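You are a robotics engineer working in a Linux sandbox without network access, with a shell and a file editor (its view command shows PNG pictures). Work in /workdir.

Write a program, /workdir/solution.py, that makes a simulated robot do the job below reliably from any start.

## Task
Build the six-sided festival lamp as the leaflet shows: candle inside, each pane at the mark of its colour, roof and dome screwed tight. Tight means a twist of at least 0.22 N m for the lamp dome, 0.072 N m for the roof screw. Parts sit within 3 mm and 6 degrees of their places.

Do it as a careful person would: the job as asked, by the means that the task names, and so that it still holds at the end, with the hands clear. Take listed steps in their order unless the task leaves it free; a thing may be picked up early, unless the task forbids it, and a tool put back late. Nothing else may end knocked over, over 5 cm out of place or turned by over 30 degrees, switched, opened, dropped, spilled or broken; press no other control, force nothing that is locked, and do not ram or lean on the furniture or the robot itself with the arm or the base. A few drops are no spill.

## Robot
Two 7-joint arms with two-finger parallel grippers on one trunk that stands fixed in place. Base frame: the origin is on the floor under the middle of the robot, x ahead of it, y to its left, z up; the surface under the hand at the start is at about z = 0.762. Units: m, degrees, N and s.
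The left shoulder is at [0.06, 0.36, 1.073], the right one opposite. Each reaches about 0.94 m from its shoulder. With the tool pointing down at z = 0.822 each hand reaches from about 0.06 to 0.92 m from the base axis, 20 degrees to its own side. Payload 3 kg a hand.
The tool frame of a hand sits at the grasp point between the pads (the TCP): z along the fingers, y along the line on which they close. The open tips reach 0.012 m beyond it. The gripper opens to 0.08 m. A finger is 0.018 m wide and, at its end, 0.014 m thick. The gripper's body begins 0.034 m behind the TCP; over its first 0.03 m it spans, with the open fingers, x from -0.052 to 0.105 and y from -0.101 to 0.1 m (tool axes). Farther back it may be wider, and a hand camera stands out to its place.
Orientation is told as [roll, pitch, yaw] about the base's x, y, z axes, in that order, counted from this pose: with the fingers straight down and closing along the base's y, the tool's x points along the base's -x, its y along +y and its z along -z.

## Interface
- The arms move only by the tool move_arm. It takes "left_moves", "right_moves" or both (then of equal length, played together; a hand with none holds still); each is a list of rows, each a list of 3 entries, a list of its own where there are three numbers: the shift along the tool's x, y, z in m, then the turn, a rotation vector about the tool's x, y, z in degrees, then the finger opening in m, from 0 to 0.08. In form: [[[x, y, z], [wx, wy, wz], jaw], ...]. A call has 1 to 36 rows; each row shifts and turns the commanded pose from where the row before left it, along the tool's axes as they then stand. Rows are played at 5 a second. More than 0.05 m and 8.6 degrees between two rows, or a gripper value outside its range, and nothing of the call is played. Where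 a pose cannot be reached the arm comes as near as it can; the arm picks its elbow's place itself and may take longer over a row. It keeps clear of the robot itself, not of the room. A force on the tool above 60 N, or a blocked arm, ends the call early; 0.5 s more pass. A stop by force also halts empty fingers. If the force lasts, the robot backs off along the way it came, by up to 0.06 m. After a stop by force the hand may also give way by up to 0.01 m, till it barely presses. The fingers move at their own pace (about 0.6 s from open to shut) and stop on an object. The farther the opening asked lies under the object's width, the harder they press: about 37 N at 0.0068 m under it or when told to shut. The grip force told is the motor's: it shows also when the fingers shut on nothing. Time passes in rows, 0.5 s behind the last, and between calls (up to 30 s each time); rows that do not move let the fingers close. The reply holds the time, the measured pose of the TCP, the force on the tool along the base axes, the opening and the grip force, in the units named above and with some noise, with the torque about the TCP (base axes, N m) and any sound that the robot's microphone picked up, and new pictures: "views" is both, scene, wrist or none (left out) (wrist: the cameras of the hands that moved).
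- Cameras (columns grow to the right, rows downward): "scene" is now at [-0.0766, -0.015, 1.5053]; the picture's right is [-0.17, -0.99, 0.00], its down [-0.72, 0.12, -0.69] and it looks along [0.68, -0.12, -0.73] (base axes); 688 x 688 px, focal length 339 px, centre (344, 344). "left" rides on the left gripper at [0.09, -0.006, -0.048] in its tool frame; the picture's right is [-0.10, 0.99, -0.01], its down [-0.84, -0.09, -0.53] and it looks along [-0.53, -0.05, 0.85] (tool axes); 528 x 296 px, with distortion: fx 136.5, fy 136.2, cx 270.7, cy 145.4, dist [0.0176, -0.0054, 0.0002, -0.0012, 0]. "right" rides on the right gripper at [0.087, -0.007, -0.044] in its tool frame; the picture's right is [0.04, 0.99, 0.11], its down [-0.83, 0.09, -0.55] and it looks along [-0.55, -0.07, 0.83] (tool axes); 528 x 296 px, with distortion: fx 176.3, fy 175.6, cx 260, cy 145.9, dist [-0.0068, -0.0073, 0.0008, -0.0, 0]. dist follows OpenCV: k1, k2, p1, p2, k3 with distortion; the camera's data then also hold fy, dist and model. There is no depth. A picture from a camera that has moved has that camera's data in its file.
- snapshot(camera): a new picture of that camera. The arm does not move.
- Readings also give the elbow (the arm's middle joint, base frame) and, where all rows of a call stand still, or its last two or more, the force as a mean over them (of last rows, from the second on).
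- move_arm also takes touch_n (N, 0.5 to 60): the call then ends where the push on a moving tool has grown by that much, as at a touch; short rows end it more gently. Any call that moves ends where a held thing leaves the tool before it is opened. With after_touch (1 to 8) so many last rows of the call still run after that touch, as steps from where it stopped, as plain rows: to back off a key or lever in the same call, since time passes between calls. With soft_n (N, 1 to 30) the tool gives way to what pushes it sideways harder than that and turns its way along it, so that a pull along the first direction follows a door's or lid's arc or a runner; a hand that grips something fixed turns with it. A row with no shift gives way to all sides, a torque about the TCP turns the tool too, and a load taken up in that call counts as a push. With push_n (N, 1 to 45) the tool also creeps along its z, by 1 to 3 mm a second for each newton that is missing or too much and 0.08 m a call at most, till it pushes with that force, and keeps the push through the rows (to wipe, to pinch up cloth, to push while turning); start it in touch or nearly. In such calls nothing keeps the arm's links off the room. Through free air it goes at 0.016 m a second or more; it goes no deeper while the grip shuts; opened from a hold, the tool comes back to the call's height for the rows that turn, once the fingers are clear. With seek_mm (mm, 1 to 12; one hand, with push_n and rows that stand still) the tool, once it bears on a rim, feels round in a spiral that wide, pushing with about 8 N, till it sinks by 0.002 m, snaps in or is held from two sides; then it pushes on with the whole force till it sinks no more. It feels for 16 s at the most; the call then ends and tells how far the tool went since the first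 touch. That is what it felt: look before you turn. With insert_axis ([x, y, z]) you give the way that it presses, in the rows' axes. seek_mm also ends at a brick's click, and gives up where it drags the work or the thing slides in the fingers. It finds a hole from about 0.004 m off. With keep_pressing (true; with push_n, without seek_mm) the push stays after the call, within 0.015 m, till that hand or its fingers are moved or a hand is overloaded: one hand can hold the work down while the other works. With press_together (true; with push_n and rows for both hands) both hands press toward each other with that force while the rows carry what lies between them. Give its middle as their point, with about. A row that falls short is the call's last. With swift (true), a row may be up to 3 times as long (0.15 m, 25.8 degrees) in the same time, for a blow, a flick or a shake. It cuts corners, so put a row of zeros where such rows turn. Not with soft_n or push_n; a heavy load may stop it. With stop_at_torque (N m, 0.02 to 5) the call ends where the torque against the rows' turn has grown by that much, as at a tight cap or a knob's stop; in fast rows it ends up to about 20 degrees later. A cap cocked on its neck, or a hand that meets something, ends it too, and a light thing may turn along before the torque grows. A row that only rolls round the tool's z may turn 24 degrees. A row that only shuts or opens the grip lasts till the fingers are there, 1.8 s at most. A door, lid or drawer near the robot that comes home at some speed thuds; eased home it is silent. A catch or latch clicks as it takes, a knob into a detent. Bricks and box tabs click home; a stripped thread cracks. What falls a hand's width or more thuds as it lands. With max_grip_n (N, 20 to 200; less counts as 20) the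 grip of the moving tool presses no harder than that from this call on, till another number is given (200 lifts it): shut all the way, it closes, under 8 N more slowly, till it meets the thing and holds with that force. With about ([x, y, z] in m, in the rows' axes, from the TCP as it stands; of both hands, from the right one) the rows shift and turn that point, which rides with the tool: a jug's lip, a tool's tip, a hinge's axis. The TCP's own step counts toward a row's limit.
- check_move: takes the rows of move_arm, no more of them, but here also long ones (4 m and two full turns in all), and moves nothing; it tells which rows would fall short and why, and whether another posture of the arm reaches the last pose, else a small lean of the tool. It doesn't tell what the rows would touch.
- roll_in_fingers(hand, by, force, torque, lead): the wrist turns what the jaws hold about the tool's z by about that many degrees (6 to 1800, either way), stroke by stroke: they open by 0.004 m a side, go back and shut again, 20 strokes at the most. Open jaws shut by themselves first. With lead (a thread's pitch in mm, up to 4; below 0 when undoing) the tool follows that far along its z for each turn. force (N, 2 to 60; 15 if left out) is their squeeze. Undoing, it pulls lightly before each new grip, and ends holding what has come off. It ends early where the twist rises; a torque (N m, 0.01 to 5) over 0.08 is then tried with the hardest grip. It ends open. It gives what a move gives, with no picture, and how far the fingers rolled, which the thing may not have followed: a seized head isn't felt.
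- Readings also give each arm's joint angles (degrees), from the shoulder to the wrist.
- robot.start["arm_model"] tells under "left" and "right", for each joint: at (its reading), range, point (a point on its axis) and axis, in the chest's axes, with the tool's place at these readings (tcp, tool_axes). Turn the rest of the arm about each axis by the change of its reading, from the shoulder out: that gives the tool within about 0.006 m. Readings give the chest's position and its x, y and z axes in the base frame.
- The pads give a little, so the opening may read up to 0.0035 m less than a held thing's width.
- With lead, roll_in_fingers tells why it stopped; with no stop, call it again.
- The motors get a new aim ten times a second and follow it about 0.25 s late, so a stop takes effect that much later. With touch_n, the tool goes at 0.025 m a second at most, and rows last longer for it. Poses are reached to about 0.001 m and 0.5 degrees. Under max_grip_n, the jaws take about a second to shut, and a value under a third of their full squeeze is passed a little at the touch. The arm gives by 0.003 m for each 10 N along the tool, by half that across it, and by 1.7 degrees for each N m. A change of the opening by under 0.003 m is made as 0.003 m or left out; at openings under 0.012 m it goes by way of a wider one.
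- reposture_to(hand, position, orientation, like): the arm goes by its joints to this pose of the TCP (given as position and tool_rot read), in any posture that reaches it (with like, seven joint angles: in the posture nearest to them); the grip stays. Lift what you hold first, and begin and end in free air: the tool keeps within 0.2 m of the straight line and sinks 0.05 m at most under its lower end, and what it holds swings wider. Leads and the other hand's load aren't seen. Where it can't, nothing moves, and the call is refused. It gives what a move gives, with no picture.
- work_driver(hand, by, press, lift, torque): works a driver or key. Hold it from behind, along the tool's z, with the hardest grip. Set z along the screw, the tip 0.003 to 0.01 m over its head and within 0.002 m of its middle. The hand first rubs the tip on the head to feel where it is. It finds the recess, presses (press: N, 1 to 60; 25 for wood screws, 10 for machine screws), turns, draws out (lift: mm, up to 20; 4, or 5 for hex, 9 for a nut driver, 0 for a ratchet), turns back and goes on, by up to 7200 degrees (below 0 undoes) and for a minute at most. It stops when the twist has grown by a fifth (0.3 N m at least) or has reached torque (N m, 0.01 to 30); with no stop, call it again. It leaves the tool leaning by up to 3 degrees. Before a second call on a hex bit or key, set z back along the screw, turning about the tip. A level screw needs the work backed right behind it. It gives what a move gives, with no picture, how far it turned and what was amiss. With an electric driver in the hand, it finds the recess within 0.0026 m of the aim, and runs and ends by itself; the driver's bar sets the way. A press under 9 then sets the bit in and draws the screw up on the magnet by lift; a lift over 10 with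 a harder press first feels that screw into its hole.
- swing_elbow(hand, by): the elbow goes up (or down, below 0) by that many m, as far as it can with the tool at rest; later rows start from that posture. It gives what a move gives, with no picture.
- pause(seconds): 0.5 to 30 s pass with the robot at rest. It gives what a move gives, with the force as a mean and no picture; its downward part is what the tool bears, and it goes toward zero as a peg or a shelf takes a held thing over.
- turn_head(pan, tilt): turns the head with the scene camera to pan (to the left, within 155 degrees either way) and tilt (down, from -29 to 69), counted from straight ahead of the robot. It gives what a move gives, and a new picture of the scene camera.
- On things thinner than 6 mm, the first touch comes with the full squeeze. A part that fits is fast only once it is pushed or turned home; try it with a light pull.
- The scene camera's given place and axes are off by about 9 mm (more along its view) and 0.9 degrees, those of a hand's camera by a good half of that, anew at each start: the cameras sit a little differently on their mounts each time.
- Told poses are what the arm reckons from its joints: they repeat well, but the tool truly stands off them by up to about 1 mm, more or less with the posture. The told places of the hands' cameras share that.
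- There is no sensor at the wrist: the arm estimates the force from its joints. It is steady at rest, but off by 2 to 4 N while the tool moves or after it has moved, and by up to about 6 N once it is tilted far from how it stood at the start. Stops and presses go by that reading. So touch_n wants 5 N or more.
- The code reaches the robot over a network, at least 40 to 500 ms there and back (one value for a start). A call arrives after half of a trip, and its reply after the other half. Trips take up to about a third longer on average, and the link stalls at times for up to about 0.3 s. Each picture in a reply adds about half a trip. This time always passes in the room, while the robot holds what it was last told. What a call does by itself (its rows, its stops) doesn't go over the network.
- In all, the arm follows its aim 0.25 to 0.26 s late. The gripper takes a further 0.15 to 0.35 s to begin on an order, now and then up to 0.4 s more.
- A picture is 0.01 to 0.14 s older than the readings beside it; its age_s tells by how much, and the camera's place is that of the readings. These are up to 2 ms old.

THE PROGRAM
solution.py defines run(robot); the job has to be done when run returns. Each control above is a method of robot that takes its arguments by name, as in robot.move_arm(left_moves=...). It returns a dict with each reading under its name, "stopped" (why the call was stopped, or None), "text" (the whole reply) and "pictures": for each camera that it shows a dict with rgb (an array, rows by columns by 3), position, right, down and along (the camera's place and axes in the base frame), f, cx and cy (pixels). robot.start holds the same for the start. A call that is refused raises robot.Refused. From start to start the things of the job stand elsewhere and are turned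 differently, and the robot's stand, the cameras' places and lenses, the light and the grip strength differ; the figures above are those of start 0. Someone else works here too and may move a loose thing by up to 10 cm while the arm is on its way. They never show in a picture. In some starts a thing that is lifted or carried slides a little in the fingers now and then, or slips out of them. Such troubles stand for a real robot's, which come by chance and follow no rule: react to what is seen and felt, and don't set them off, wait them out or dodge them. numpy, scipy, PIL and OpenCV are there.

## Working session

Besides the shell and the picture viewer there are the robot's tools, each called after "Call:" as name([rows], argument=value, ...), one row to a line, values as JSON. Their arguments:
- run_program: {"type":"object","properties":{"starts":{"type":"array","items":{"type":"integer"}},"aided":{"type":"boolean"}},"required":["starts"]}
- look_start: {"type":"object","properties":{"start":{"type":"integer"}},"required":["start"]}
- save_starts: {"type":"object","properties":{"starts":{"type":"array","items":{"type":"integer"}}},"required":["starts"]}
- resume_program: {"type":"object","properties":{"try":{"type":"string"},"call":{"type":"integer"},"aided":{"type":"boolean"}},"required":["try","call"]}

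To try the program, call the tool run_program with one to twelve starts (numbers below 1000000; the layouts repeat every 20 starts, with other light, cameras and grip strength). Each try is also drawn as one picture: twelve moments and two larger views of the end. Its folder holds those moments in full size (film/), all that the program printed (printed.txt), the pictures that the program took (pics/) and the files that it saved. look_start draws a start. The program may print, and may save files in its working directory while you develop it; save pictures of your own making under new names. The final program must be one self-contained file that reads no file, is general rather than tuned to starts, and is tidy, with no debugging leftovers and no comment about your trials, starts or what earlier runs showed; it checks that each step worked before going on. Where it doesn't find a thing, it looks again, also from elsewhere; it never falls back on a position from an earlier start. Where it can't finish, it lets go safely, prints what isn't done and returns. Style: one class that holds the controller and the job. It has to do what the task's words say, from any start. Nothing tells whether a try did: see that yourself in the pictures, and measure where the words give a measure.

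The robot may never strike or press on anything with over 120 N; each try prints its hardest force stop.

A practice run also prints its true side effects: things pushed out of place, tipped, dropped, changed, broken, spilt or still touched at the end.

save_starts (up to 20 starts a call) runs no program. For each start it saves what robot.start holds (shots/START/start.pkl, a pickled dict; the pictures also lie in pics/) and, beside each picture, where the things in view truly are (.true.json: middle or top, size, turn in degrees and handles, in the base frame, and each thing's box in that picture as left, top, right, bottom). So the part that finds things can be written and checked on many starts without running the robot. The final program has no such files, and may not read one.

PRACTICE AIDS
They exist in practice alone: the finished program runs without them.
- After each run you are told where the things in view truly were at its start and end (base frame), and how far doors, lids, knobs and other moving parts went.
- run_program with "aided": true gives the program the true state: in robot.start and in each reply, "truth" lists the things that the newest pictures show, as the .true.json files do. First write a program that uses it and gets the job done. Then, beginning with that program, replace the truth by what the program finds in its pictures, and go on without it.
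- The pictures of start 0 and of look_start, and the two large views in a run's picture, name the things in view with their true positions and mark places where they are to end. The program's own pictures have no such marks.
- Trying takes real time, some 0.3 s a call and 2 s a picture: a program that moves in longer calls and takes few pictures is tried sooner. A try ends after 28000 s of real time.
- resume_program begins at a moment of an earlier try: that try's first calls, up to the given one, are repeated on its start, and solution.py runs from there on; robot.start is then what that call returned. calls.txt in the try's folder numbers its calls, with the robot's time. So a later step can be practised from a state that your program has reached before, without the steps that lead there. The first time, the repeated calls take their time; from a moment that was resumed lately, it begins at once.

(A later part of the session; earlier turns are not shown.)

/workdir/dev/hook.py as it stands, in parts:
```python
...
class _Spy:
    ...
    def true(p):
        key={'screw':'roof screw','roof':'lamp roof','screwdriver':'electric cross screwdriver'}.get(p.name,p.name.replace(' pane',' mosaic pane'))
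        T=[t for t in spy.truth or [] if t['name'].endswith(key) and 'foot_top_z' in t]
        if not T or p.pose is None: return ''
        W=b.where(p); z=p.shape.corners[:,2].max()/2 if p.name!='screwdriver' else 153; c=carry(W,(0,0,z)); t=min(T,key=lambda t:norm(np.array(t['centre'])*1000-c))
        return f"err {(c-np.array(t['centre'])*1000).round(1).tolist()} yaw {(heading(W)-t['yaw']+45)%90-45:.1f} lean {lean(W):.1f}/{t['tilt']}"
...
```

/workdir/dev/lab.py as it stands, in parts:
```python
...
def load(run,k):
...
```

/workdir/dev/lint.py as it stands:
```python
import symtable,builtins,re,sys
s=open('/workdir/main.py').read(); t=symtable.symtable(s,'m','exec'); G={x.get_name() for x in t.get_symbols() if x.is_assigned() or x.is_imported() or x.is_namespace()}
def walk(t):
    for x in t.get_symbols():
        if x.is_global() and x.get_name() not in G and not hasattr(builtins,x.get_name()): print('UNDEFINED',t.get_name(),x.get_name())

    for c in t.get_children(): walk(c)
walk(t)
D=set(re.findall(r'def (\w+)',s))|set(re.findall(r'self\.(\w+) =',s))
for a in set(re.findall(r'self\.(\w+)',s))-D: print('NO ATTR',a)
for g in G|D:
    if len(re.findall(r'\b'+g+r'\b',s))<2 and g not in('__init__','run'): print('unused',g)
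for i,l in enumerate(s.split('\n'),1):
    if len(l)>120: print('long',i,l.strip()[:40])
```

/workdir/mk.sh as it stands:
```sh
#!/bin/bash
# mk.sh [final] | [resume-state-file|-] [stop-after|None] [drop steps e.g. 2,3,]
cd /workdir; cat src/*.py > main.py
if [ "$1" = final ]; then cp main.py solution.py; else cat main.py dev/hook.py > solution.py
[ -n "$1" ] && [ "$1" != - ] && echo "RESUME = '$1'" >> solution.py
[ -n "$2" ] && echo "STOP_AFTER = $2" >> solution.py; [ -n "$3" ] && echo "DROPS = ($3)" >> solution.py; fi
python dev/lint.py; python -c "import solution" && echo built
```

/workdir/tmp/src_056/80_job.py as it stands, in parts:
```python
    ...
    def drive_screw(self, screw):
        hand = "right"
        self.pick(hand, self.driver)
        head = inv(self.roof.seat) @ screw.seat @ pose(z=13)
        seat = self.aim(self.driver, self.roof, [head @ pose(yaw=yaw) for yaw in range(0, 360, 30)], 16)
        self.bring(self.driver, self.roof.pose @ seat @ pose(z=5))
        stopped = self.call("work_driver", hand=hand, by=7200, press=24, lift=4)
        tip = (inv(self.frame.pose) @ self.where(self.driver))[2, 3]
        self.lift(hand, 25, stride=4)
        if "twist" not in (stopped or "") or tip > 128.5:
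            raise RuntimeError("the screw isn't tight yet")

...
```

```bash
cd /workdir && sed -i 's/tip > 128.5/tip > 129.2/' src/80_job.py && python - <<'E'
import json,glob,re
rows={}
for d in sorted(glob.glob('shots/*'),key=lambda s:int(re.sub(r'\D','',s) or 0)):
    T={}
    for f in glob.glob(d+'/**/*.true.json',recursive=True):
        J=json.load(open(f)); J=J if isinstance(J,list) else J.get('things',J)
        for t in J:
            if 'screw' in t['name'] and 'driver' not in t['name'] and 'centre' in t: T[(t['name'],tuple(round(x*1000) for x in t['centre']))]=t.get('tilt')
    print(d,[(k[0][-8:],k[1][2],v) for k,v in T.items()])
E
```

```text
shots/0 [('of screw', 788, 0), ('of screw', 788, 0)]
shots/1 []
shots/2 []
shots/3 [('of screw', 821, 0), ('of screw', 821, 0)]
shots/4 []
shots/5 [('of screw', 804, 0), ('of screw', 804, 0)]
shots/6 []
shots/7 [('of screw', 817, 0)]
shots/8 [('of screw', 808, 0)]
shots/9 [('of screw', 769, 0), ('of screw', 769, 0)]
shots/10 [('of screw', 749, 0), ('of screw', 749, 0)]
shots/11 [('of screw', 819, 0)]
shots/12 []
shots/13 []
shots/14 [('of screw', 805, 0), ('of screw', 805, 0)]
shots/15 [('of screw', 740, 0)]
shots/16 []
shots/17 [('of screw', 751, 0), ('of screw', 751, 0)]
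shots/18 [('of screw', 771, 0)]
shots/19 [('of screw', 773, 0), ('of screw', 773, 0)]
shots/100 [('of screw', 788, 0), ('of screw', 788, 0)]
shots/101 []
shots/102 []
shots/103 []
shots/104 [('of screw', 807, 0)]
shots/105 []
shots/106 []
shots/107 []
shots/108 [('of screw', 808, 0)]
shots/109 []
shots/110 [('of screw', 749, 0), ('of screw', 749, 0)]
shots/111 []
shots/112 []
shots/113 [('of screw', 829, 0), ('of screw', 829, 0)]
shots/114 []
shots/115 [('of screw', 740, 5), ('of screw', 740, 0)]
shots/116 []
shots/117 [('of screw', 751, 0)]
shots/118 [('of screw', 771, 0)]
shots/119 [('of screw', 773, 0), ('of screw', 773, 0)]
shots/200 [('of screw', 788, 0), ('of screw', 788, 0)]
shots/201 []
shots/202 []
shots/203 []
shots/204 [('of screw', 807, 0)]
shots/205 []
shots/206 []
shots/207 []
shots/208 [('of screw', 808, 1)]
shots/209 []
shots/210 [('of screw', 749, 0), ('of screw', 749, 0)]
shots/211 [('of screw', 819, 0)]
shots/212 []
shots/213 [('of screw', 829, 0), ('of screw', 829, 0)]
shots/214 [('of screw', 805, 0), ('of screw', 805, 0)]
shots/215 [('of screw', 740, 5), ('of screw', 740, 0)]
shots/216 [('of screw', 810, 0), ('of screw', 810, 0)]
shots/217 [('of screw', 751, 0), ('of screw', 751, 0)]
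shots/218 [('of screw', 771, 0)]
shots/219 [('of screw', 773, 0), ('of screw', 773, 0)]
```

```bash
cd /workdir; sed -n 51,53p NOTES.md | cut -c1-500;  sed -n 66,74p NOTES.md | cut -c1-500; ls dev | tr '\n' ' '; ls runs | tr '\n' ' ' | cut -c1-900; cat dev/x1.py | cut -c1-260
```

```text
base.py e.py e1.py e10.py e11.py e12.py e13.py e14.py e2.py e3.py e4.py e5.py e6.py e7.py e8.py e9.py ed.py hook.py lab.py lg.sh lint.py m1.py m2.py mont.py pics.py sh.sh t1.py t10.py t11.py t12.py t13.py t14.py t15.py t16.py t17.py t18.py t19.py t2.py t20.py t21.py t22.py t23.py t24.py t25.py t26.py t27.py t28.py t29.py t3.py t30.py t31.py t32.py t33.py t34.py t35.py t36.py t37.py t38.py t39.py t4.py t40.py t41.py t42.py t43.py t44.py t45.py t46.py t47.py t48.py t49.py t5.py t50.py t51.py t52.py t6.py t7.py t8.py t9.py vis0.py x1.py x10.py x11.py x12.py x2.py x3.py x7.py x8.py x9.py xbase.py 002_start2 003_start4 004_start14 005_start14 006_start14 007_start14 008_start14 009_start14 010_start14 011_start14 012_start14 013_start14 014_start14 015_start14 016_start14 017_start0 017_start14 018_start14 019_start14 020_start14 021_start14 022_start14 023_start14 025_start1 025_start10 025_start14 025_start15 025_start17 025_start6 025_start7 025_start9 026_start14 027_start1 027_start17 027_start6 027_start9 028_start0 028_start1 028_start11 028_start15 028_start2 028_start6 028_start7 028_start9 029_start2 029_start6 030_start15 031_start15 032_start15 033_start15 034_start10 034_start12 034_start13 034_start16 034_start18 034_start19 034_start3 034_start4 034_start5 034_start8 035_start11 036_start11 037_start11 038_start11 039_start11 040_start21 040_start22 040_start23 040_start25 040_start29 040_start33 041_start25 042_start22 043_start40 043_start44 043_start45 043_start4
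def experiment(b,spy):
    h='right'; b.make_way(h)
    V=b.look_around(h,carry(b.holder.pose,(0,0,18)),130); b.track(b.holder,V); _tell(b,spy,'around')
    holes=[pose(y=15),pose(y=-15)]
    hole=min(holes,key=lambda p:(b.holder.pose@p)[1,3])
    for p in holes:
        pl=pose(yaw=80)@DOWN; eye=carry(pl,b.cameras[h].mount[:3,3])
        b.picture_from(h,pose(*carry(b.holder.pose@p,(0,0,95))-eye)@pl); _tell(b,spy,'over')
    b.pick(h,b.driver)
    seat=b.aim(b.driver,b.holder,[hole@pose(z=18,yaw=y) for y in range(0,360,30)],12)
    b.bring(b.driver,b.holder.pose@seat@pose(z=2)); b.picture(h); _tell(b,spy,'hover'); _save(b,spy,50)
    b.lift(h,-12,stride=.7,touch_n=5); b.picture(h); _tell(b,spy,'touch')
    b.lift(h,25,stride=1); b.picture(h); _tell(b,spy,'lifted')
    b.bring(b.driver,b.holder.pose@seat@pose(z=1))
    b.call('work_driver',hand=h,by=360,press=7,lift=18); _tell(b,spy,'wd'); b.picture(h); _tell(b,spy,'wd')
```

```bash
cd /workdir && tail -22 runs/035_start11/log.txt | cut -c1-330; grep -h -i "amiss\|magnet\|recess" runs/01[3-8]*/printed.txt runs/03[5-9]*/log.txt | cut -c1-420 | sed 's/.*\(turned\|stopped\)/\1/' | sort | uniq -c | sort -rn | head
```

```text
    search screw holder  True [0.79, 0.8] [487.9, -229.3, 814.4, -0.0, -0.0, -6.3] 
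348 t665 r experiment>bring>settle [487.3, -244.2, 1032.0] [-0.3, -0.2, 23.6] F [-0.8, -1.5, -1.2] Mz 0.07 w42.0  
349 t666 r experiment>bring>settle [486.4, -243.2, 1032.4] [-0.3, -0.2, 23.6] F [-0.1, -1.7, -1.5] Mz 0.03 w42.0  
350 t667 r experiment>bring>settle [486.5, -243.2, 1032.3] [-0.3, -0.2, 23.6] F [-0.1, -1.7, -1.5] Mz 0.03 w42.0  
351 t668 r experiment>bring>settle [485.4, -242.2, 1031.6] [-0.3, -0.2, 23.6] F [-0.2, -0.8, -1.5] Mz -0.08 w42.0  
352 t669 r experiment>picture [485.5, -242.3, 1031.7] [-0.3, -0.2, 23.6] F [-0.2, -0.8, -1.5] Mz -0.09 w42.0 PIC 
!!! hover tip [-0.6, -14.8, 19.6] F [-0.2, -0.8, -1.5] Mz -0.09 [] 
!!! saved 50
353 t673 r experiment>lift>lift [486.5, -242.3, 1023.1] [-0.3, -0.2, 23.6] F [0.4, 0.2, -0.5] Mz 0.11 w41.8  stopped in row 16 (right hand): TOUCH
354 t674 r experiment>picture [485.9, -242.1, 1023.0] [-0.4, -0.4, 23.6] F [1.3, 0.2, -1.0] Mz 0.13 w42.0 PIC 
!!! touch tip [0.6, -14.5, 10.9] F [1.3, 0.2, -1.0] Mz 0.13 [] 
355 t680 r experiment>lift>lift [485.8, -242.0, 1048.9] [-0.2, 0.0, 23.6] F [-0.3, -1.1, -1.5] Mz -0.09 w42.0  
356 t681 r experiment>picture [486.0, -242.3, 1049.2] [-0.2, 0.0, 23.6] F [0.0, -1.4, -1.8] Mz -0.11 w42.0 PIC 
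!!! lifted tip [-0.8, -14.8, 37.1] F [0.0, -1.4, -1.8] Mz -0.11 [] 
357 t683 r experiment>bring>settle [486.2, -243.8, 1031.0] [0.2, -0.4, 23.6] F [0.3, -1.9, -0.3] Mz 0.17 w42.0  
358 t684 r experiment>bring>settle [486.2, -243.7, 1031.0] [0.2, -0.3, 23.6] F [0.4, -1.7, -0.5] Mz 0.17 w42.0  
359 t685 r experiment>bring>settle [486.2, -244.7, 1031.3] [0.2, -0.3, 23.6] F [0.8, -1.5, -1.1] Mz 0.13 w42.0  
360 t772 r experiment [486.3, -246.8, 1029.1] [0.5, -0.4, 23.6] F [-0.6, -0.5, -0.4] Mz -0.07 w42.0  turned: 0.0 | stopped: the bit has found no recess
!!! wd tip [-0.1, -16.5, 17.0] F [-0.6, -0.5, -0.4] Mz -0.07 [] the bit has found no recess
361 t773 r experiment>picture [486.3, -246.8, 1029.0] [0.5, -0.4, 23.6] F [-0.6, -0.4, -0.4] Mz -0.07 w42.0 PIC 
!!! wd tip [-0.1, -16.5, 16.9] F [-0.6, -0.4, -0.4] Mz -0.07 [] 
!!! sim 773s real 250s
      1 wd {'by': 90, 'press': 4, 'lift': 15} 397.5 [ 345.2 -197.4  810.9] 22.4 Fz -4.1 [([0.345, -0.198, 0.81], -821.7)] [([0.345, -0.197, 0.806], 11.0, 9)] the bit has found no recess
      1 wd 234.0 [ 460.5 -284.8  794.2] -65.7 Fz -3.2 [([0.461, -0.286, 0.794], -846.6)] [([0.461, -0.254, 0.788], -146.0, 0), ([0.461, -0.284, 0.788], -8.0, 0)] the bit has found no recess
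      1 stopped: the bit has found no recess
      1 !!! wd tip [-0.1, -16.5, 17.0] F [-0.6, -0.5, -0.4] Mz -0.07 [] the bit has found no recess
```

```bash
cd /workdir && ./mk.sh && cp -r src tmp/src_064
```

```text
built
```

Call:
run_program(starts=[140,141,143,144,145,147,152,153,156,157,165,185])

```text
start 140: the program ran to its end; ended at 989 s after 428 calls; force stops 0; side effects: none; picture: runs/064_start140/film.png
truly, at the start (base frame, m): blue mosaic pane middle [0.657, 0.068, 0.824], turned -79.0 degrees; red mosaic pane middle [0.497, 0.047, 0.824], turned 12.0 degrees; yellow mosaic pane middle [0.678, 0.166, 0.824], turned 11.0 degrees; blue mosaic pane middle [0.587, 0.046, 0.824], turned 175.0 degrees; red mosaic pane middle [0.588, 0.166, 0.824], turned 153.0 degrees; yellow mosaic pane middle [0.498, 0.167, 0.824], turned -146.0 degrees; battery candle middle [0.552, -0.291, 0.82], turned -55.0 degrees; lamp roof middle [0.513, -0.414, 0.791], turned 21.0 degrees; roof screw middle [0.461, -0.253, 0.788], turned -170.0 degrees; roof screw middle [0.461, -0.283, 0.788], turned -139.0 degrees; lamp dome middle [0.714, -0.333, 0.807], turned -159.0 degrees; electric cross screwdriver middle [0.669, -0.459, 0.931], turned -90.0 degrees; lamp frame middle [0.606, -0.124, 0.833], turned -90.0 degrees; way bar (green end pushed in: it drives in; red: o middle [0.664, -0.459, 0.881], slid to 0.005 (shut -0.005, open 0.005); lamp board middle [0.586, -0.124, 0.776], turned -90.0 degrees; electric cross screwdriver shaft middle [0.67, -0.459, 0.827], turned to -0.0 degrees (shut 0.0, open 360.0)
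truly, at the end (base frame, m): blue mosaic pane middle [0.55, -0.123, 0.84], turned -91.0 degrees; red mosaic pane middle [0.579, -0.173, 0.84], turned 149.0 degrees; yellow mosaic pane middle [0.58, -0.073, 0.84], turned 29.0 degrees; blue mosaic pane middle [0.664, -0.123, 0.84], turned -90.0 degrees; red mosaic pane middle [0.636, -0.074, 0.84], turned 149.0 degrees; yellow mosaic pane middle [0.635, -0.173, 0.84], turned -151.0 degrees; battery candle middle [0.606, -0.124, 0.836], turned -85.0 degrees; lamp roof middle [0.608, -0.123, 0.907], turned -91.0 degrees; lamp dome middle [0.608, -0.123, 0.934], turned -105.0 degrees; electric cross screwdriver middle [0.671, -0.461, 0.931], turned -91.0 degrees; way bar (green end pushed in: it drives in; red: o middle [0.666, -0.46, 0.881], slid to 0.005 (shut -0.005, open 0.005); electric cross screwdriver shaft middle [0.671, -0.459, 0.827], turned to -3679.4 degrees (shut 0.0, open 360.0); tool block middle [0.67, -0.459, 0.807], turned -90.0 degrees
truly, parts that move: way bar (green end pushed in: it drives in; red: o slides from -5 (shut) to 5 (open) mm: 5 at the start, 5 to 5 on the way, 5 at the end; electric cross screwdriver shaft turns from 0 (shut) to 360 (open) degrees: -0 at the start, -3679.4 to -0 on the way, -3679.4 at the end
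[225] Trouble with pane 6: the yellow pane catches 14 mm down its grooves
[428] The lamp is built.
[428] sim 989s real 1385s

start 141: the program ran to its end; ended at 1059 s after 418 calls; force stops 0; side effects: none; picture: runs/064_start141/film.png
truly, at the start (base frame, m): blue mosaic pane middle [0.727, 0.238, 0.798], turned 178.0 degrees; yellow mosaic pane middle [0.52, 0.126, 0.798], turned 78.0 degrees; red mosaic pane middle [0.643, 0.123, 0.798], turned -3.0 degrees; blue mosaic pane middle [0.726, 0.118, 0.798], turned 146.0 degrees; yellow mosaic pane middle [0.561, 0.238, 0.798], turned 162.0 degrees; red mosaic pane middle [0.637, 0.239, 0.798], turned -91.0 degrees; battery candle middle [0.589, -0.2, 0.794], turned 171.0 degrees; lamp roof middle [0.56, -0.351, 0.764], turned -39.0 degrees; lamp dome middle [0.731, -0.244, 0.781], turned -8.0 degrees; electric cross screwdriver middle [0.715, -0.388, 0.905], turned -91.0 degrees; way bar (green end pushed in: it drives in; red: o middle [0.71, -0.388, 0.854], slid to 0.005 (shut -0.005, open 0.005); electric cross screwdriver shaft middle [0.715, -0.387, 0.801], turned to -0.0 degrees (shut 0.0, open 360.0); tool block middle [0.716, -0.387, 0.781], turned -91.0 degrees; lamp frame middle [0.654, -0.052, 0.807], turned -91.0 degrees; lamp board middle [0.634, -0.051, 0.75], turned -91.0 degrees
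truly, at the end (base frame, m): blue mosaic pane middle [0.598, -0.051, 0.814], turned 89.0 degrees; yellow mosaic pane middle [0.626, -0.102, 0.814], turned 149.0 degrees; red mosaic pane middle [0.683, -0.103, 0.814], turned 29.0 degrees; blue mosaic pane middle [0.713, -0.053, 0.814], turned 89.0 degrees; yellow mosaic pane middle [0.685, -0.003, 0.814], turned 149.0 degrees; red mosaic pane middle [0.628, -0.003, 0.814], turned -151.0 degrees; battery candle middle [0.656, -0.053, 0.81], turned 169.0 degrees; lamp roof middle [0.656, -0.052, 0.88], turned -92.0 degrees; lamp dome middle [0.656, -0.052, 0.907], turned 44.0 degrees; electric cross screwdriver middle [0.714, -0.385, 0.905], turned -91.0 degrees
truly, parts that move: way bar (green end pushed in: it drives in; red: o slides from -5 (shut) to 5 (open) mm: 5 at the start, 5 to 5 on the way, 5 at the end; electric cross screwdriver shaft turns from 0 (shut) to 360 (open) degrees: -0 at the start, -3609.3 to -0 on the way, -3609.3 at the end
[418] The lamp is built.
[418] sim 1059s real 1446s

start 143: the program ran to its end; ended at 1125 s after 449 calls; force stops 0; side effects: none; picture: runs/064_start143/film.png
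truly, at the start (base frame, m): yellow mosaic pane middle [0.555, 0.1, 0.858], turned 19.0 degrees; red mosaic pane middle [0.647, 0.232, 0.858], turned -101.0 degrees; blue mosaic pane middle [0.592, 0.21, 0.858], turned -105.0 degrees; yellow mosaic pane middle [0.49, 0.22, 0.858], turned -174.0 degrees; red mosaic pane middle [0.68, 0.102, 0.858], turned 5.0 degrees; blue mosaic pane middle [0.486, 0.101, 0.858], turned 151.0 degrees; battery candle middle [0.536, -0.209, 0.854], turned -28.0 degrees; lamp roof middle [0.509, -0.346, 0.824], turned -123.0 degrees; lamp dome middle [0.692, -0.236, 0.841], turned -151.0 degrees; electric cross screwdriver middle [0.668, -0.402, 0.965], turned -89.0 degrees; lamp frame middle [0.599, -0.068, 0.867], turned -89.0 degrees; way bar (green end pushed in: it drives in; red: o middle [0.664, -0.402, 0.914], slid to 0.005 (shut -0.005, open 0.005); lamp board middle [0.579, -0.068, 0.81], turned -89.0 degrees; tool block middle [0.67, -0.401, 0.841], turned -89.0 degrees; festival lamp leaflet middle [0.904, -0.011, 0.938], turned -93.0 degrees
truly, at the end (base frame, m): yellow mosaic pane middle [0.662, -0.071, 0.874], turned 88.0 degrees; red mosaic pane middle [0.636, -0.021, 0.874], turned -33.0 degrees; blue mosaic pane middle [0.579, -0.018, 0.874], turned -152.0 degrees; yellow mosaic pane middle [0.548, -0.066, 0.874], turned 88.0 degrees; red mosaic pane middle [0.575, -0.117, 0.874], turned -32.0 degrees; blue mosaic pane middle [0.632, -0.119, 0.874], turned -152.0 degrees; battery candle middle [0.606, -0.068, 0.87], turned -34.0 degrees; lamp roof middle [0.605, -0.069, 0.94], turned -92.0 degrees; lamp dome middle [0.605, -0.069, 0.967], turned -136.0 degrees; electric cross screwdriver middle [0.671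, -0.399, 0.965], turned -89.0 degrees; way bar (green end pushed in: it drives in; red: o middle [0.666, -0.4, 0.914], slid to 0.005 (shut -0.005, open 0.005); electric cross screwdriver shaft middle [0.67, -0.401, 0.861], turned to -3808.8 degrees (shut 0.0, open 360.0); tool block middle [0.67, -0.402, 0.841], turned -89.0 degrees
truly, parts that move: way bar (green end pushed in: it drives in; red: o slides from -5 (shut) to 5 (open) mm: 5 at the start, 5 to 5 on the way, 5 at the end; electric cross screwdriver shaft turns from 0 (shut) to 360 (open) degrees: -0 at the start, -3808.8 to -0 on the way, -3808.8 at the end
[400] Trouble with the dome: the dome slipped out of the fingers
[449] The lamp is built.
[449] sim 1124s real 1519s

start 144: the program ran to its end; ended at 1047 s after 530 calls; force stops 0; side effects: none; picture: runs/064_start144/film.png
truly, at the start (base frame, m): blue mosaic pane middle [0.586, 0.159, 0.843], turned 144.0 degrees; red mosaic pane middle [0.384, 0.167, 0.843], turned -94.0 degrees; yellow mosaic pane middle [0.471, 0.061, 0.843], turned -78.0 degrees; blue mosaic pane middle [0.401, 0.048, 0.843], turned -156.0 degrees; red mosaic pane middle [0.491, 0.164, 0.843], turned -10.0 degrees; yellow mosaic pane middle [0.581, 0.04, 0.843], turned -31.0 degrees; battery candle middle [0.451, -0.268, 0.839], turned 19.0 degrees; lamp roof middle [0.39, -0.375, 0.81], turned 60.0 degrees; roof screw middle [0.352, -0.25, 0.807], turned -93.0 degrees; roof screw middle [0.35, -0.28, 0.807], turned -170.0 degrees; lamp dome middle [0.606, -0.35, 0.826], turned 10.0 degrees; electric cross screwdriver middle [0.55, -0.465, 0.95], turned -93.0 degrees; way bar (green end pushed in: it drives in; red: o middle [0.546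, -0.465, 0.9], slid to 0.005 (shut -0.005, open 0.005); electric cross screwdriver shaft middle [0.551, -0.465, 0.846], turned to -0.0 degrees (shut 0.0, open 360.0); tool block middle [0.552, -0.465, 0.826], turned -93.0 degrees; festival lamp leaflet middle [0.809, -0.068, 0.923], turned -86.0 degrees
truly, at the end (base frame, m): blue mosaic pane middle [0.559, -0.132, 0.859], turned 88.0 degrees; red mosaic pane middle [0.471, -0.18, 0.859], turned -32.0 degrees; yellow mosaic pane middle [0.528, -0.181, 0.859], turned -152.0 degrees; blue mosaic pane middle [0.444, -0.129, 0.859], turned 88.0 degrees; red mosaic pane middle [0.532, -0.082, 0.859], turned 148.0 degrees; yellow mosaic pane middle [0.474, -0.08, 0.859], turned -152.0 degrees; battery candle middle [0.5, -0.131, 0.855], turned 19.0 degrees; lamp roof middle [0.5, -0.13, 0.926], turned 88.0 degrees; lamp dome middle [0.5, -0.13, 0.952], turned 74.0 degrees; electric cross screwdriver middle [0.554, -0.466, 0.95], turned -93.0 degrees; way bar (green end pushed in: it drives in; red: o middle [0.548, -0.465, 0.9], slid to 0.005 (shut -0.005, open 0.005); tool block middle [0.552, -0.465, 0.826], turned -93.0 degrees
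truly, parts that move: way bar (green end pushed in: it drives in; red: o slides from -5 (shut) to 5 (open) mm: 5 at the start, 5 to 5 on the way, 5 at the end; electric cross screwdriver shaft turns from 0 (shut) to 360 (open) degrees: -0 at the start, -3669.8 to -0 on the way, -3669.8 at the end
[336] Trouble with the roof: the roof doesn't go into its place
[489] Trouble with the dome: the fingers missed the dome
[530] The lamp is built.
[530] sim 1047s real 1562s

start 145: the program ran to its end; ended at 612 s after 304 calls; force stops 1, the hardest at 60 N; side effects: none; picture: runs/064_start145/film.png
truly, at the start (base frame, m): yellow mosaic pane middle [0.52, 0.245, 0.841], turned 152.0 degrees; red mosaic pane middle [0.375, 0.226, 0.841], turned -177.0 degrees; blue mosaic pane middle [0.349, 0.117, 0.841], turned 108.0 degrees; yellow mosaic pane middle [0.434, 0.216, 0.841], turned 39.0 degrees; red mosaic pane middle [0.432, 0.108, 0.841], turned -1.0 degrees; blue mosaic pane middle [0.531, 0.127, 0.841], turned 96.0 degrees; battery candle middle [0.465, -0.174, 0.837], turned -39.0 degrees; lamp roof middle [0.424, -0.357, 0.807], turned 75.0 degrees; lamp dome middle [0.569, -0.227, 0.824], turned -16.0 degrees; electric cross screwdriver middle [0.576, -0.389, 0.948], turned -86.0 degrees; way bar (green end pushed in: it drives in; red: o middle [0.571, -0.389, 0.897], slid to 0.005 (shut -0.005, open 0.005); electric cross screwdriver shaft middle [0.577, -0.389, 0.844], turned to -0.0 degrees (shut 0.0, open 360.0); tool block middle [0.577, -0.389, 0.824], turned -86.0 degrees; lamp frame middle [0.489, -0.059, 0.85], turned -86.0 degrees; festival lamp leaflet middle [0.791, -0.016, 0.918], turned -91.0 degrees; lamp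 board middle [0.47, -0.06, 0.793], turned -86.0 degrees
truly, at the end (base frame, m): yellow mosaic pane middle [0.433, -0.064, 0.857], turned 94.0 degrees; red mosaic pane middle [0.514, -0.008, 0.857], turned 154.0 degrees; blue mosaic pane middle [0.521, -0.106, 0.857], turned 34.0 degrees; yellow mosaic pane middle [0.547, -0.055, 0.857], turned 94.0 degrees; red mosaic pane middle [0.466, -0.111, 0.857], turned 154.0 degrees; blue mosaic pane middle [0.458, -0.012, 0.857], turned 34.0 degrees; battery candle middle [0.49, -0.058, 0.853], turned -39.0 degrees; lamp roof middle [0.49, -0.059, 0.923], turned 94.0 degrees; roof screw middle [0.354, -0.198, 0.804], turned 113.0 degrees; lamp dome middle [0.569, -0.227, 0.824], turned -16.0 degrees; electric cross screwdriver middle [0.576, -0.39, 0.948], turned -86.0 degrees; way bar (green end pushed in: it drives in; red: o middle [0.571, -0.39, 0.897], slid to 0.005 (shut -0.005, open 0.005); electric cross screwdriver shaft middle [0.577, -0.389, 0.844], turned to -0.0 degrees (shut 0.0, open 360.0); tool block middle [0.577, -0.389, 0.824], turned -86.0 degrees
truly, parts that move: way bar (green end pushed in: it drives in; red: o slides from -5 (shut) to 5 (open) mm: 5 at the start, 5 to 5 on the way, 5 at the end; electric cross screwdriver shaft turns from 0 (shut) to 360 (open) degrees: -0 at the start, -0 to -0 on the way, -0 at the end
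[283] Trouble with starting screw 1: the right arm was stopped: stopped in row 2 (right hand): the held thing left the tool; the commanded pose is now the measured one
[285] Trouble with starting screw 1: the screw slipped out of the fingers
[298] Trouble with starting screw 1: there is no room for the right hand at the screw
[299] Trouble with starting screw 1: there is no room for the right hand at the screw
[300] Trouble with starting screw 1: there is no room for the right hand at the screw
[301] Trouble with starting screw 1: there is no room for the right hand at the screw
[302] Trouble with starting screw 1: there is no room for the right hand at the screw
[303] Trouble with starting screw 1: there is no room for the right hand at the screw
[304] Not done: starting screw 1, starting screw 2, tightening screw 1, tightening screw 2, putting the screwdriver back, the dome, tightening the dome, checking the dome
[304] sim 612s real 796s

start 147: the program ran to its end; ended at 984 s after 449 calls; force stops 0; side effects: none; picture: runs/064_start147/film.png
truly, at the start (base frame, m): yellow mosaic pane middle [0.557, 0.105, 0.863], turned -161.0 degrees; red mosaic pane middle [0.465, -0.013, 0.863], turned 157.0 degrees; blue mosaic pane middle [0.66, 0.103, 0.863], turned 84.0 degrees; yellow mosaic pane middle [0.562, -0.01, 0.863], turned 4.0 degrees; red mosaic pane middle [0.456, 0.087, 0.863], turned 92.0 degrees; blue mosaic pane middle [0.625, -0.002, 0.863], turned -93.0 degrees; battery candle middle [0.482, -0.341, 0.859], turned 1.0 degrees; lamp roof middle [0.452, -0.489, 0.829], turned -127.0 degrees; roof screw middle [0.393, -0.309, 0.817], turned 101.0 degrees; roof screw middle [0.442, -0.337, 0.817], turned -129.0 degrees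; lamp dome middle [0.642, -0.401, 0.846], turned 117.0 degrees; electric cross screwdriver middle [0.628, -0.523, 0.97], turned -91.0 degrees; way bar (green end pushed in: it drives in; red: o middle [0.623, -0.522, 0.919], slid to 0.005 (shut -0.005, open 0.005); electric cross screwdriver shaft middle [0.627, -0.521, 0.866], turned to 0.0 degrees (shut 0.0, open 360.0); tool block middle [0.627, -0.521, 0.846], turned -91.0 degrees; lamp frame middle [0.57, -0.185, 0.872], turned -91.0 degrees
truly, at the end (base frame, m): yellow mosaic pane middle [0.514, -0.182, 0.879], turned 88.0 degrees; red mosaic pane middle [0.541, -0.232, 0.879], turned -32.0 degrees; blue mosaic pane middle [0.545, -0.134, 0.879], turned 28.0 degrees; yellow mosaic pane middle [0.629, -0.186, 0.879], turned 88.0 degrees; red mosaic pane middle [0.601, -0.136, 0.879], turned 148.0 degrees; blue mosaic pane middle [0.598, -0.235, 0.879], turned 28.0 degrees; battery candle middle [0.57, -0.184, 0.875], turned -29.0 degrees; lamp roof middle [0.572, -0.183, 0.945], turned -93.0 degrees; lamp dome middle [0.572, -0.183, 0.972], turned -139.0 degrees; electric cross screwdriver middle [0.625, -0.518, 0.97], turned -92.0 degrees; way bar (green end pushed in: it drives in; red: o middle [0.621, -0.519, 0.919], slid to 0.005 (shut -0.005, open 0.005); electric cross screwdriver shaft middle [0.627, -0.52, 0.866], turned to -3684.1 degrees (shut 0.0, open 360.0); tool block middle [0.627, -0.521, 0.846], turned -91.0 degrees
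truly, parts that move: way bar (green end pushed in: it drives in; red: o slides from -5 (shut) to 5 (open) mm: 5 at the start, 5 to 5 on the way, 5 at the end; electric cross screwdriver shaft turns from 0 (shut) to 360 (open) degrees: 0 at the start, -3684.1 to 0 on the way, -3684.1 at the end
[449] The lamp is built.
[449] sim 984s real 1446s

start 152: the program ran to its end; ended at 1040 s after 498 calls; force stops 0; side effects: mosaic roof was dropped, not set down; picture: runs/064_start152/film.png
truly, at the start (base frame, m): red mosaic pane middle [0.519, 0.252, 0.843], turned -96.0 degrees; blue mosaic pane middle [0.626, 0.245, 0.843], turned -94.0 degrees; yellow mosaic pane middle [0.437, 0.139, 0.843], turned -179.0 degrees; red mosaic pane middle [0.596, 0.123, 0.843], turned -178.0 degrees; blue mosaic pane middle [0.527, 0.132, 0.843], turned -94.0 degrees; yellow mosaic pane middle [0.459, 0.251, 0.843], turned 159.0 degrees; battery candle middle [0.41, -0.219, 0.839], turned -40.0 degrees; lamp roof middle [0.397, -0.339, 0.81], turned -168.0 degrees; lamp dome middle [0.611, -0.237, 0.826], turned -77.0 degrees; electric cross screwdriver middle [0.577, -0.336, 0.95], turned -94.0 degrees; way bar (green end pushed in: it drives in; red: o middle [0.57, -0.336, 0.9], slid to 0.005 (shut -0.005, open 0.005); electric cross screwdriver shaft middle [0.574, -0.338, 0.846], turned to 0.1 degrees (shut 0.0, open 360.0); tool block middle [0.574, -0.338, 0.826], turned -94.0 degrees; festival lamp leaflet middle [0.825, -0.133, 0.922], turned -91.0 degrees; lamp frame middle [0.534, -0.031, 0.852], turned -94.0 degrees; lamp board middle [0.514, -0.037, 0.795], turned -94.0 degrees
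truly, at the end (base frame, m): red mosaic pane middle [0.477, -0.027, 0.859], turned -94.0 degrees; blue mosaic pane middle [0.566, 0.016, 0.859], turned -34.0 degrees; yellow mosaic pane middle [0.56, -0.082, 0.859], turned -154.0 degrees; red mosaic pane middle [0.592, -0.035, 0.859], turned -95.0 degrees; blue mosaic pane middle [0.503, -0.079, 0.859], turned -34.0 degrees; yellow mosaic pane middle [0.51, 0.02, 0.859], turned -154.0 degrees; battery candle middle [0.534, -0.032, 0.855], turned -40.0 degrees; lamp roof middle [0.535, -0.03, 0.926], turned 86.0 degrees; roof screw middle [0.38, -0.157, 0.807], turned -119.0 degrees; roof screw middle [0.378, -0.187, 0.807], turned -70.0 degrees; lamp dome middle [0.611, -0.237, 0.826], turned -77.0 degrees; electric cross screwdriver middle [0.577, -0.335, 0.95], turned -94.0 degrees; way bar (green end pushed in: it drives in; red: o middle [0.571, -0.336, 0.9], slid to 0.005 (shut -0.005, open 0.005)
truly, parts that move: way bar (green end pushed in: it drives in; red: o slides from -5 (shut) to 5 (open) mm: 5 at the start, 5 to 5 on the way, 5 at the end; electric cross screwdriver shaft turns from 0 (shut) to 360 (open) degrees: 0.1 at the start, 0.1 to 0.1 on the way, 0.1 at the end
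[255] Trouble with the roof: the frame isn't where it was seen
[256] Trouble with the roof: the roof slipped out of the fingers
[307] Trouble with the roof: the roof is nowhere to be seen
[355] Trouble with the roof: the roof is nowhere to be seen
[406] Trouble with the roof: the roof is nowhere to be seen
[466] Trouble with the roof: the roof is nowhere to be seen
[494] Trouble with the roof: there is no room for the right hand at the roof
[495] Trouble with the roof: there is no room for the right hand at the roof
[498] Not done: the roof, starting screw 1, starting screw 2, tightening screw 1, tightening screw 2, putting the screwdriver back, the dome, tightening the dome, checking the dome
[498] sim 1040s real 921s

start 153: the program ran to its end; ended at 1013 s after 418 calls; force stops 0; side effects: none; picture: runs/064_start153/film.png
truly, at the start (base frame, m): yellow mosaic pane middle [0.474, 0.273, 0.866], turned 24.0 degrees; blue mosaic pane middle [0.384, 0.136, 0.866], turned 32.0 degrees; red mosaic pane middle [0.382, 0.262, 0.866], turned -161.0 degrees; yellow mosaic pane middle [0.473, 0.145, 0.866], turned -12.0 degrees; blue mosaic pane middle [0.563, 0.154, 0.866], turned -146.0 degrees; red mosaic pane middle [0.569, 0.266, 0.866], turned 169.0 degrees; battery candle middle [0.434, -0.182, 0.862], turned -148.0 degrees; lamp roof middle [0.394, -0.328, 0.832], turned 148.0 degrees; roof screw middle [0.378, -0.166, 0.829], turned -84.0 degrees; roof screw middle [0.381, -0.196, 0.829], turned -84.0 degrees; lamp dome middle [0.628, -0.224, 0.849], turned -99.0 degrees; electric cross screwdriver middle [0.606, -0.35, 0.973], turned -84.0 degrees; way bar (green end pushed in: it drives in; red: o middle [0.602, -0.35,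 0.922], slid to 0.005 (shut -0.005, open 0.005); electric cross screwdriver shaft middle [0.607, -0.35, 0.869], turned to 0.0 degrees (shut 0.0, open 360.0); tool block middle [0.607, -0.349, 0.849], turned -84.0 degrees; festival lamp leaflet middle [0.813, -0.015, 0.947], turned -87.0 degrees
truly, at the end (base frame, m): yellow mosaic pane middle [0.454, -0.028, 0.882], turned -85.0 degrees; blue mosaic pane middle [0.535, 0.03, 0.882], turned 155.0 degrees; red mosaic pane middle [0.544, -0.068, 0.882], turned 36.0 degrees; yellow mosaic pane middle [0.568, -0.017, 0.882], turned -84.0 degrees; blue mosaic pane middle [0.488, -0.074, 0.882], turned -24.0 degrees; red mosaic pane middle [0.478, 0.025, 0.882], turned 35.0 degrees; battery candle middle [0.511, -0.023, 0.878], turned -148.0 degrees; lamp roof middle [0.512, -0.022, 0.948], turned 96.0 degrees; roof screw middle [0.517, -0.087, 0.937], turned -106.0 degrees; roof screw middle [0.505, 0.044, 0.937], turned -88.0 degrees; lamp dome middle [0.512, -0.022, 0.975], turned -40.0 degrees; electric cross screwdriver middle [0.606, -0.349, 0.973], turned -85.0 degrees; way bar (green end pushed in: it drives in; red: o middle [0.602, -0.349, 0.922], slid to 0.005 (shut -0.005, open 0.005); electric cross screwdriver shaft middle [0.607, -0.349, 0.869], turned to -3688.5 degrees (shut 0.0, open 360.0); tool block middle [0.608, -0.349, 0.849], turned -84.0 degrees
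truly, parts that move: way bar (green end pushed in: it drives in; red: o slides from -5 (shut) to 5 (open) mm: 5 at the start, 5 to 5 on the way, 5 at the end; electric cross screwdriver shaft turns from 0 (shut) to 360 (open) degrees: 0 at the start, -3688.5 to 0 on the way, -3688.5 at the end
[418] The lamp is built.
[418] sim 1012s real 1381s

start 156: the program ran to its end; ended at 1054 s after 417 calls; force stops 0; side effects: none; picture: runs/064_start156/film.png
truly, at the start (base frame, m): yellow mosaic pane middle [0.549, 0.206, 0.846], turned 18.0 degrees; blue mosaic pane middle [0.622, 0.205, 0.846], turned -178.0 degrees; red mosaic pane middle [0.532, 0.319, 0.846], turned -167.0 degrees; yellow mosaic pane middle [0.442, 0.315, 0.846], turned 148.0 degrees; blue mosaic pane middle [0.636, 0.325, 0.846], turned 14.0 degrees; red mosaic pane middle [0.447, 0.195, 0.846], turned -162.0 degrees; battery candle middle [0.493, -0.146, 0.842], turned 56.0 degrees; lamp roof middle [0.483, -0.281, 0.813], turned -122.0 degrees; roof screw middle [0.424, -0.106, 0.81], turned -62.0 degrees; roof screw middle [0.425, -0.136, 0.81], turned 73.0 degrees; lamp dome middle [0.598, -0.138, 0.829], turned 2.0 degrees; electric cross screwdriver middle [0.641, -0.303, 0.953], turned -88.0 degrees; way bar (green end pushed in: it drives in; red: o middle [0.637, -0.303, 0.903], slid to 0.005 (shut -0.005, open 0.005); lamp frame middle [0.564, 0.03, 0.855], turned -88.0 degrees; electric cross screwdriver shaft middle [0.642, -0.303, 0.849], turned to -0.0 degrees (shut 0.0, open 360.0); tool block middle [0.642, -0.302, 0.829], turned -88.0 degrees
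truly, at the end (base frame, m): yellow mosaic pane middle [0.621, 0.032, 0.862], turned 92.0 degrees; blue mosaic pane middle [0.59, 0.081, 0.862], turned -28.0 degrees; red mosaic pane middle [0.534, 0.079, 0.862], turned 32.0 degrees; yellow mosaic pane middle [0.507, 0.029, 0.862], turned 92.0 degrees; blue mosaic pane middle [0.538, -0.021, 0.862], turned -28.0 degrees; red mosaic pane middle [0.594, -0.018, 0.862], turned 32.0 degrees; battery candle middle [0.563, 0.03, 0.858], turned 56.0 degrees; lamp roof middle [0.564, 0.031, 0.929], turned -88.0 degrees; lamp dome middle [0.564, 0.031, 0.955], turned -13.0 degrees; electric cross screwdriver middle [0.643, -0.303, 0.953], turned -88.0 degrees
truly, parts that move: way bar (green end pushed in: it drives in; red: o slides from -5 (shut) to 5 (open) mm: 5 at the start, 5 to 5 on the way, 5 at the end; electric cross screwdriver shaft turns from 0 (shut) to 360 (open) degrees: -0 at the start, -3683.7 to -0 on the way, -3683.7 at the end
[417] The lamp is built.
[417] sim 1054s real 1408s

start 157: the program ran to its end; ended at 1068 s after 471 calls; force stops 0; side effects: none; picture: runs/064_start157/film.png
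truly, at the start (base frame, m): yellow mosaic pane middle [0.494, 0.114, 0.797], turned -90.0 degrees; red mosaic pane middle [0.563, 0.225, 0.797], turned 105.0 degrees; blue mosaic pane middle [0.505, 0.235, 0.797], turned -171.0 degrees; yellow mosaic pane middle [0.658, 0.23, 0.797], turned -168.0 degrees; red mosaic pane middle [0.677, 0.107, 0.8], turned -90.0 degrees; blue mosaic pane middle [0.584, 0.114, 0.797], turned -90.0 degrees; battery candle middle [0.547, -0.223, 0.793], turned -54.0 degrees; lamp roof middle [0.49, -0.361, 0.763], turned -62.0 degrees; roof screw middle [0.438, -0.185, 0.751], turned 124.0 degrees; roof screw middle [0.434, -0.211, 0.751], turned 119.0 degrees; lamp dome middle [0.699, -0.254, 0.78], turned -68.0 degrees; electric cross screwdriver middle [0.617, -0.376, 0.904], turned -125.0 degrees; way bar (green end pushed in: it drives in; red: o middle [0.614, -0.373, 0.853], slid to 0.005 (shut -0.005, open 0.005); electric cross screwdriver shaft middle [0.619, -0.377, 0.8], turned to -0.0 degrees (shut 0.0, open 360.0); tool block middle [0.62, -0.376, 0.78], turned -99.0 degrees; lamp frame middle [0.597, -0.054, 0.806], turned -94.0 degrees
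truly, at the end (base frame, m): yellow mosaic pane middle [0.655, -0.058, 0.813], turned -96.0 degrees; red mosaic pane middle [0.631, -0.007, 0.813], turned -36.0 degrees; blue mosaic pane middle [0.575, -0.001, 0.813], turned -156.0 degrees; yellow mosaic pane middle [0.541, -0.046, 0.813], turned 84.0 degrees; red mosaic pane middle [0.564, -0.098, 0.813], turned -36.0 degrees; blue mosaic pane middle [0.621, -0.105, 0.813], turned -156.0 degrees; battery candle middle [0.598, -0.053, 0.809], turned -85.0 degrees; lamp roof middle [0.598, -0.052, 0.879], turned -96.0 degrees; lamp dome middle [0.598, -0.052, 0.906], turned 10.0 degrees; electric cross screwdriver middle [0.621, -0.374, 0.904], turned -124.0 degrees
truly, parts that move: way bar (green end pushed in: it drives in; red: o slides from -5 (shut) to 5 (open) mm: 5 at the start, 5 to 5 on the way, 5 at the end; electric cross screwdriver shaft turns from 0 (shut) to 360 (open) degrees: -0 at the start, -3712.3 to -0 on the way, -3712.3 at the end
[128] Trouble with pane 3: the red pane slipped out of the fingers
[209] Trouble with pane 4: the red pane catches 103 mm down its grooves
[471] The lamp is built.
[471] sim 1068s real 1445s

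start 165: the program ran to its end; ended at 1090 s after 439 calls; force stops 0; side effects: none; picture: runs/064_start165/film.png
truly, at the start (base frame, m): yellow mosaic pane middle [0.52, 0.245, 0.841], turned 152.0 degrees; red mosaic pane middle [0.375, 0.226, 0.841], turned -177.0 degrees; blue mosaic pane middle [0.349, 0.117, 0.841], turned 108.0 degrees; yellow mosaic pane middle [0.434, 0.216, 0.841], turned 39.0 degrees; red mosaic pane middle [0.432, 0.108, 0.841], turned -1.0 degrees; blue mosaic pane middle [0.531, 0.127, 0.841], turned 96.0 degrees; battery candle middle [0.465, -0.174, 0.837], turned -39.0 degrees; lamp roof middle [0.424, -0.357, 0.807], turned 75.0 degrees; lamp dome middle [0.569, -0.227, 0.824], turned -16.0 degrees; electric cross screwdriver middle [0.576, -0.389, 0.948], turned -86.0 degrees; way bar (green end pushed in: it drives in; red: o middle [0.571, -0.389, 0.897], slid to 0.005 (shut -0.005, open 0.005); tool block middle [0.577, -0.389, 0.824], turned -86.0 degrees; lamp frame middle [0.489, -0.059, 0.85], turned -86.0 degrees; festival lamp leaflet middle [0.791, -0.016, 0.918], turned -91.0 degrees; lamp board middle [0.47, -0.06, 0.793], turned -86.0 degrees
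truly, at the end (base frame, m): yellow mosaic pane middle [0.55, -0.056, 0.857], turned 92.0 degrees; red mosaic pane middle [0.518, -0.007, 0.857], turned -27.0 degrees; blue mosaic pane middle [0.523, -0.106, 0.857], turned 32.0 degrees; yellow mosaic pane middle [0.435, -0.059, 0.857], turned 92.0 degrees; red mosaic pane middle [0.466, -0.108, 0.857], turned 153.0 degrees; blue mosaic pane middle [0.462, -0.009, 0.857], turned 32.0 degrees; battery candle middle [0.492, -0.058, 0.853], turned -39.0 degrees; lamp roof middle [0.493, -0.058, 0.923], turned 93.0 degrees; lamp dome middle [0.493, -0.058, 0.95], turned -42.0 degrees; electric cross screwdriver middle [0.574, -0.386, 0.948], turned -88.0 degrees; way bar (green end pushed in: it drives in; red: o middle [0.57, -0.387, 0.897], slid to 0.005 (shut -0.005, open 0.005); tool block middle [0.577, -0.388, 0.824], turned -86.0 degrees
truly, parts that move: way bar (green end pushed in: it drives in; red: o slides from -5 (shut) to 5 (open) mm: 5 at the start, 5 to 5 on the way, 5 at the end; electric cross screwdriver shaft turns from 0 (shut) to 360 (open) degrees: 0 at the start, -3616.3 to 0 on the way, -3616.3 at the end
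[68] Trouble with pane 1: the yellow pane slipped out of the fingers
[439] The lamp is built.
[439] sim 1090s real 1499s

start 185: the program ran to its end; ended at 1183 s after 526 calls; force stops 1, the hardest at 60 N; side effects: none; picture: runs/064_start185/film.png
truly, at the start (base frame, m): yellow mosaic pane middle [0.52, 0.244, 0.841], turned 152.0 degrees; red mosaic pane middle [0.375, 0.226, 0.841], turned -177.0 degrees; blue mosaic pane middle [0.349, 0.116, 0.841], turned 108.0 degrees; yellow mosaic pane middle [0.434, 0.216, 0.841], turned 39.0 degrees; red mosaic pane middle [0.432, 0.108, 0.841], turned -1.0 degrees; blue mosaic pane middle [0.531, 0.126, 0.841], turned 96.0 degrees; battery candle middle [0.465, -0.174, 0.837], turned -39.0 degrees; lamp roof middle [0.424, -0.358, 0.807], turned 75.0 degrees; roof screw middle [0.354, -0.198, 0.804], turned 113.0 degrees; roof screw middle [0.356, -0.228, 0.804], turned -86.0 degrees; lamp dome middle [0.569, -0.227, 0.824], turned -16.0 degrees; electric cross screwdriver middle [0.576, -0.39, 0.948], turned -86.0 degrees; way bar (green end pushed in: it drives in; red: o middle [0.571, -0.39, 0.897], slid to 0.005 (shut -0.005, open 0.005); tool block middle [0.577, -0.389, 0.824], turned -86.0 degrees; lamp frame middle [0.489, -0.059, 0.85], turned -86.0 degrees; festival lamp leaflet middle [0.791, -0.016, 0.918], turned -91.0 degrees
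truly, at the end (base frame, m): yellow mosaic pane middle [0.433, -0.062, 0.857], turned 93.0 degrees; red mosaic pane middle [0.516, -0.008, 0.857], turned 154.0 degrees; blue mosaic pane middle [0.522, -0.106, 0.857], turned 33.0 degrees; yellow mosaic pane middle [0.548, -0.056, 0.857], turned 93.0 degrees; red mosaic pane middle [0.465, -0.11, 0.857], turned 153.0 degrees; blue mosaic pane middle [0.459, -0.011, 0.857], turned 33.0 degrees; battery candle middle [0.491, -0.059, 0.853], turned -39.0 degrees; lamp roof middle [0.491, -0.058, 0.923], turned 93.0 degrees; lamp dome middle [0.491, -0.058, 0.95], turned -41.0 degrees; electric cross screwdriver middle [0.575, -0.386, 0.948], turned -87.0 degrees; way bar (green end pushed in: it drives in; red: o middle [0.571, -0.388, 0.897], slid to 0.005 (shut -0.005, open 0.005); tool block middle [0.577, -0.389, 0.824], turned -86.0 degrees
truly, parts that move: way bar (green end pushed in: it drives in; red: o slides from -5 (shut) to 5 (open) mm: 5 at the start, 5 to 5 on the way, 5 at the end; electric cross screwdriver shaft turns from 0 (shut) to 360 (open) degrees: 0 at the start, -3698.5 to 0 on the way, -3698.5 at the end
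[149] Trouble with the candle: the candle doesn't go into its place
[526] The lamp is built.
[526] sim 1182s real 1726s
```

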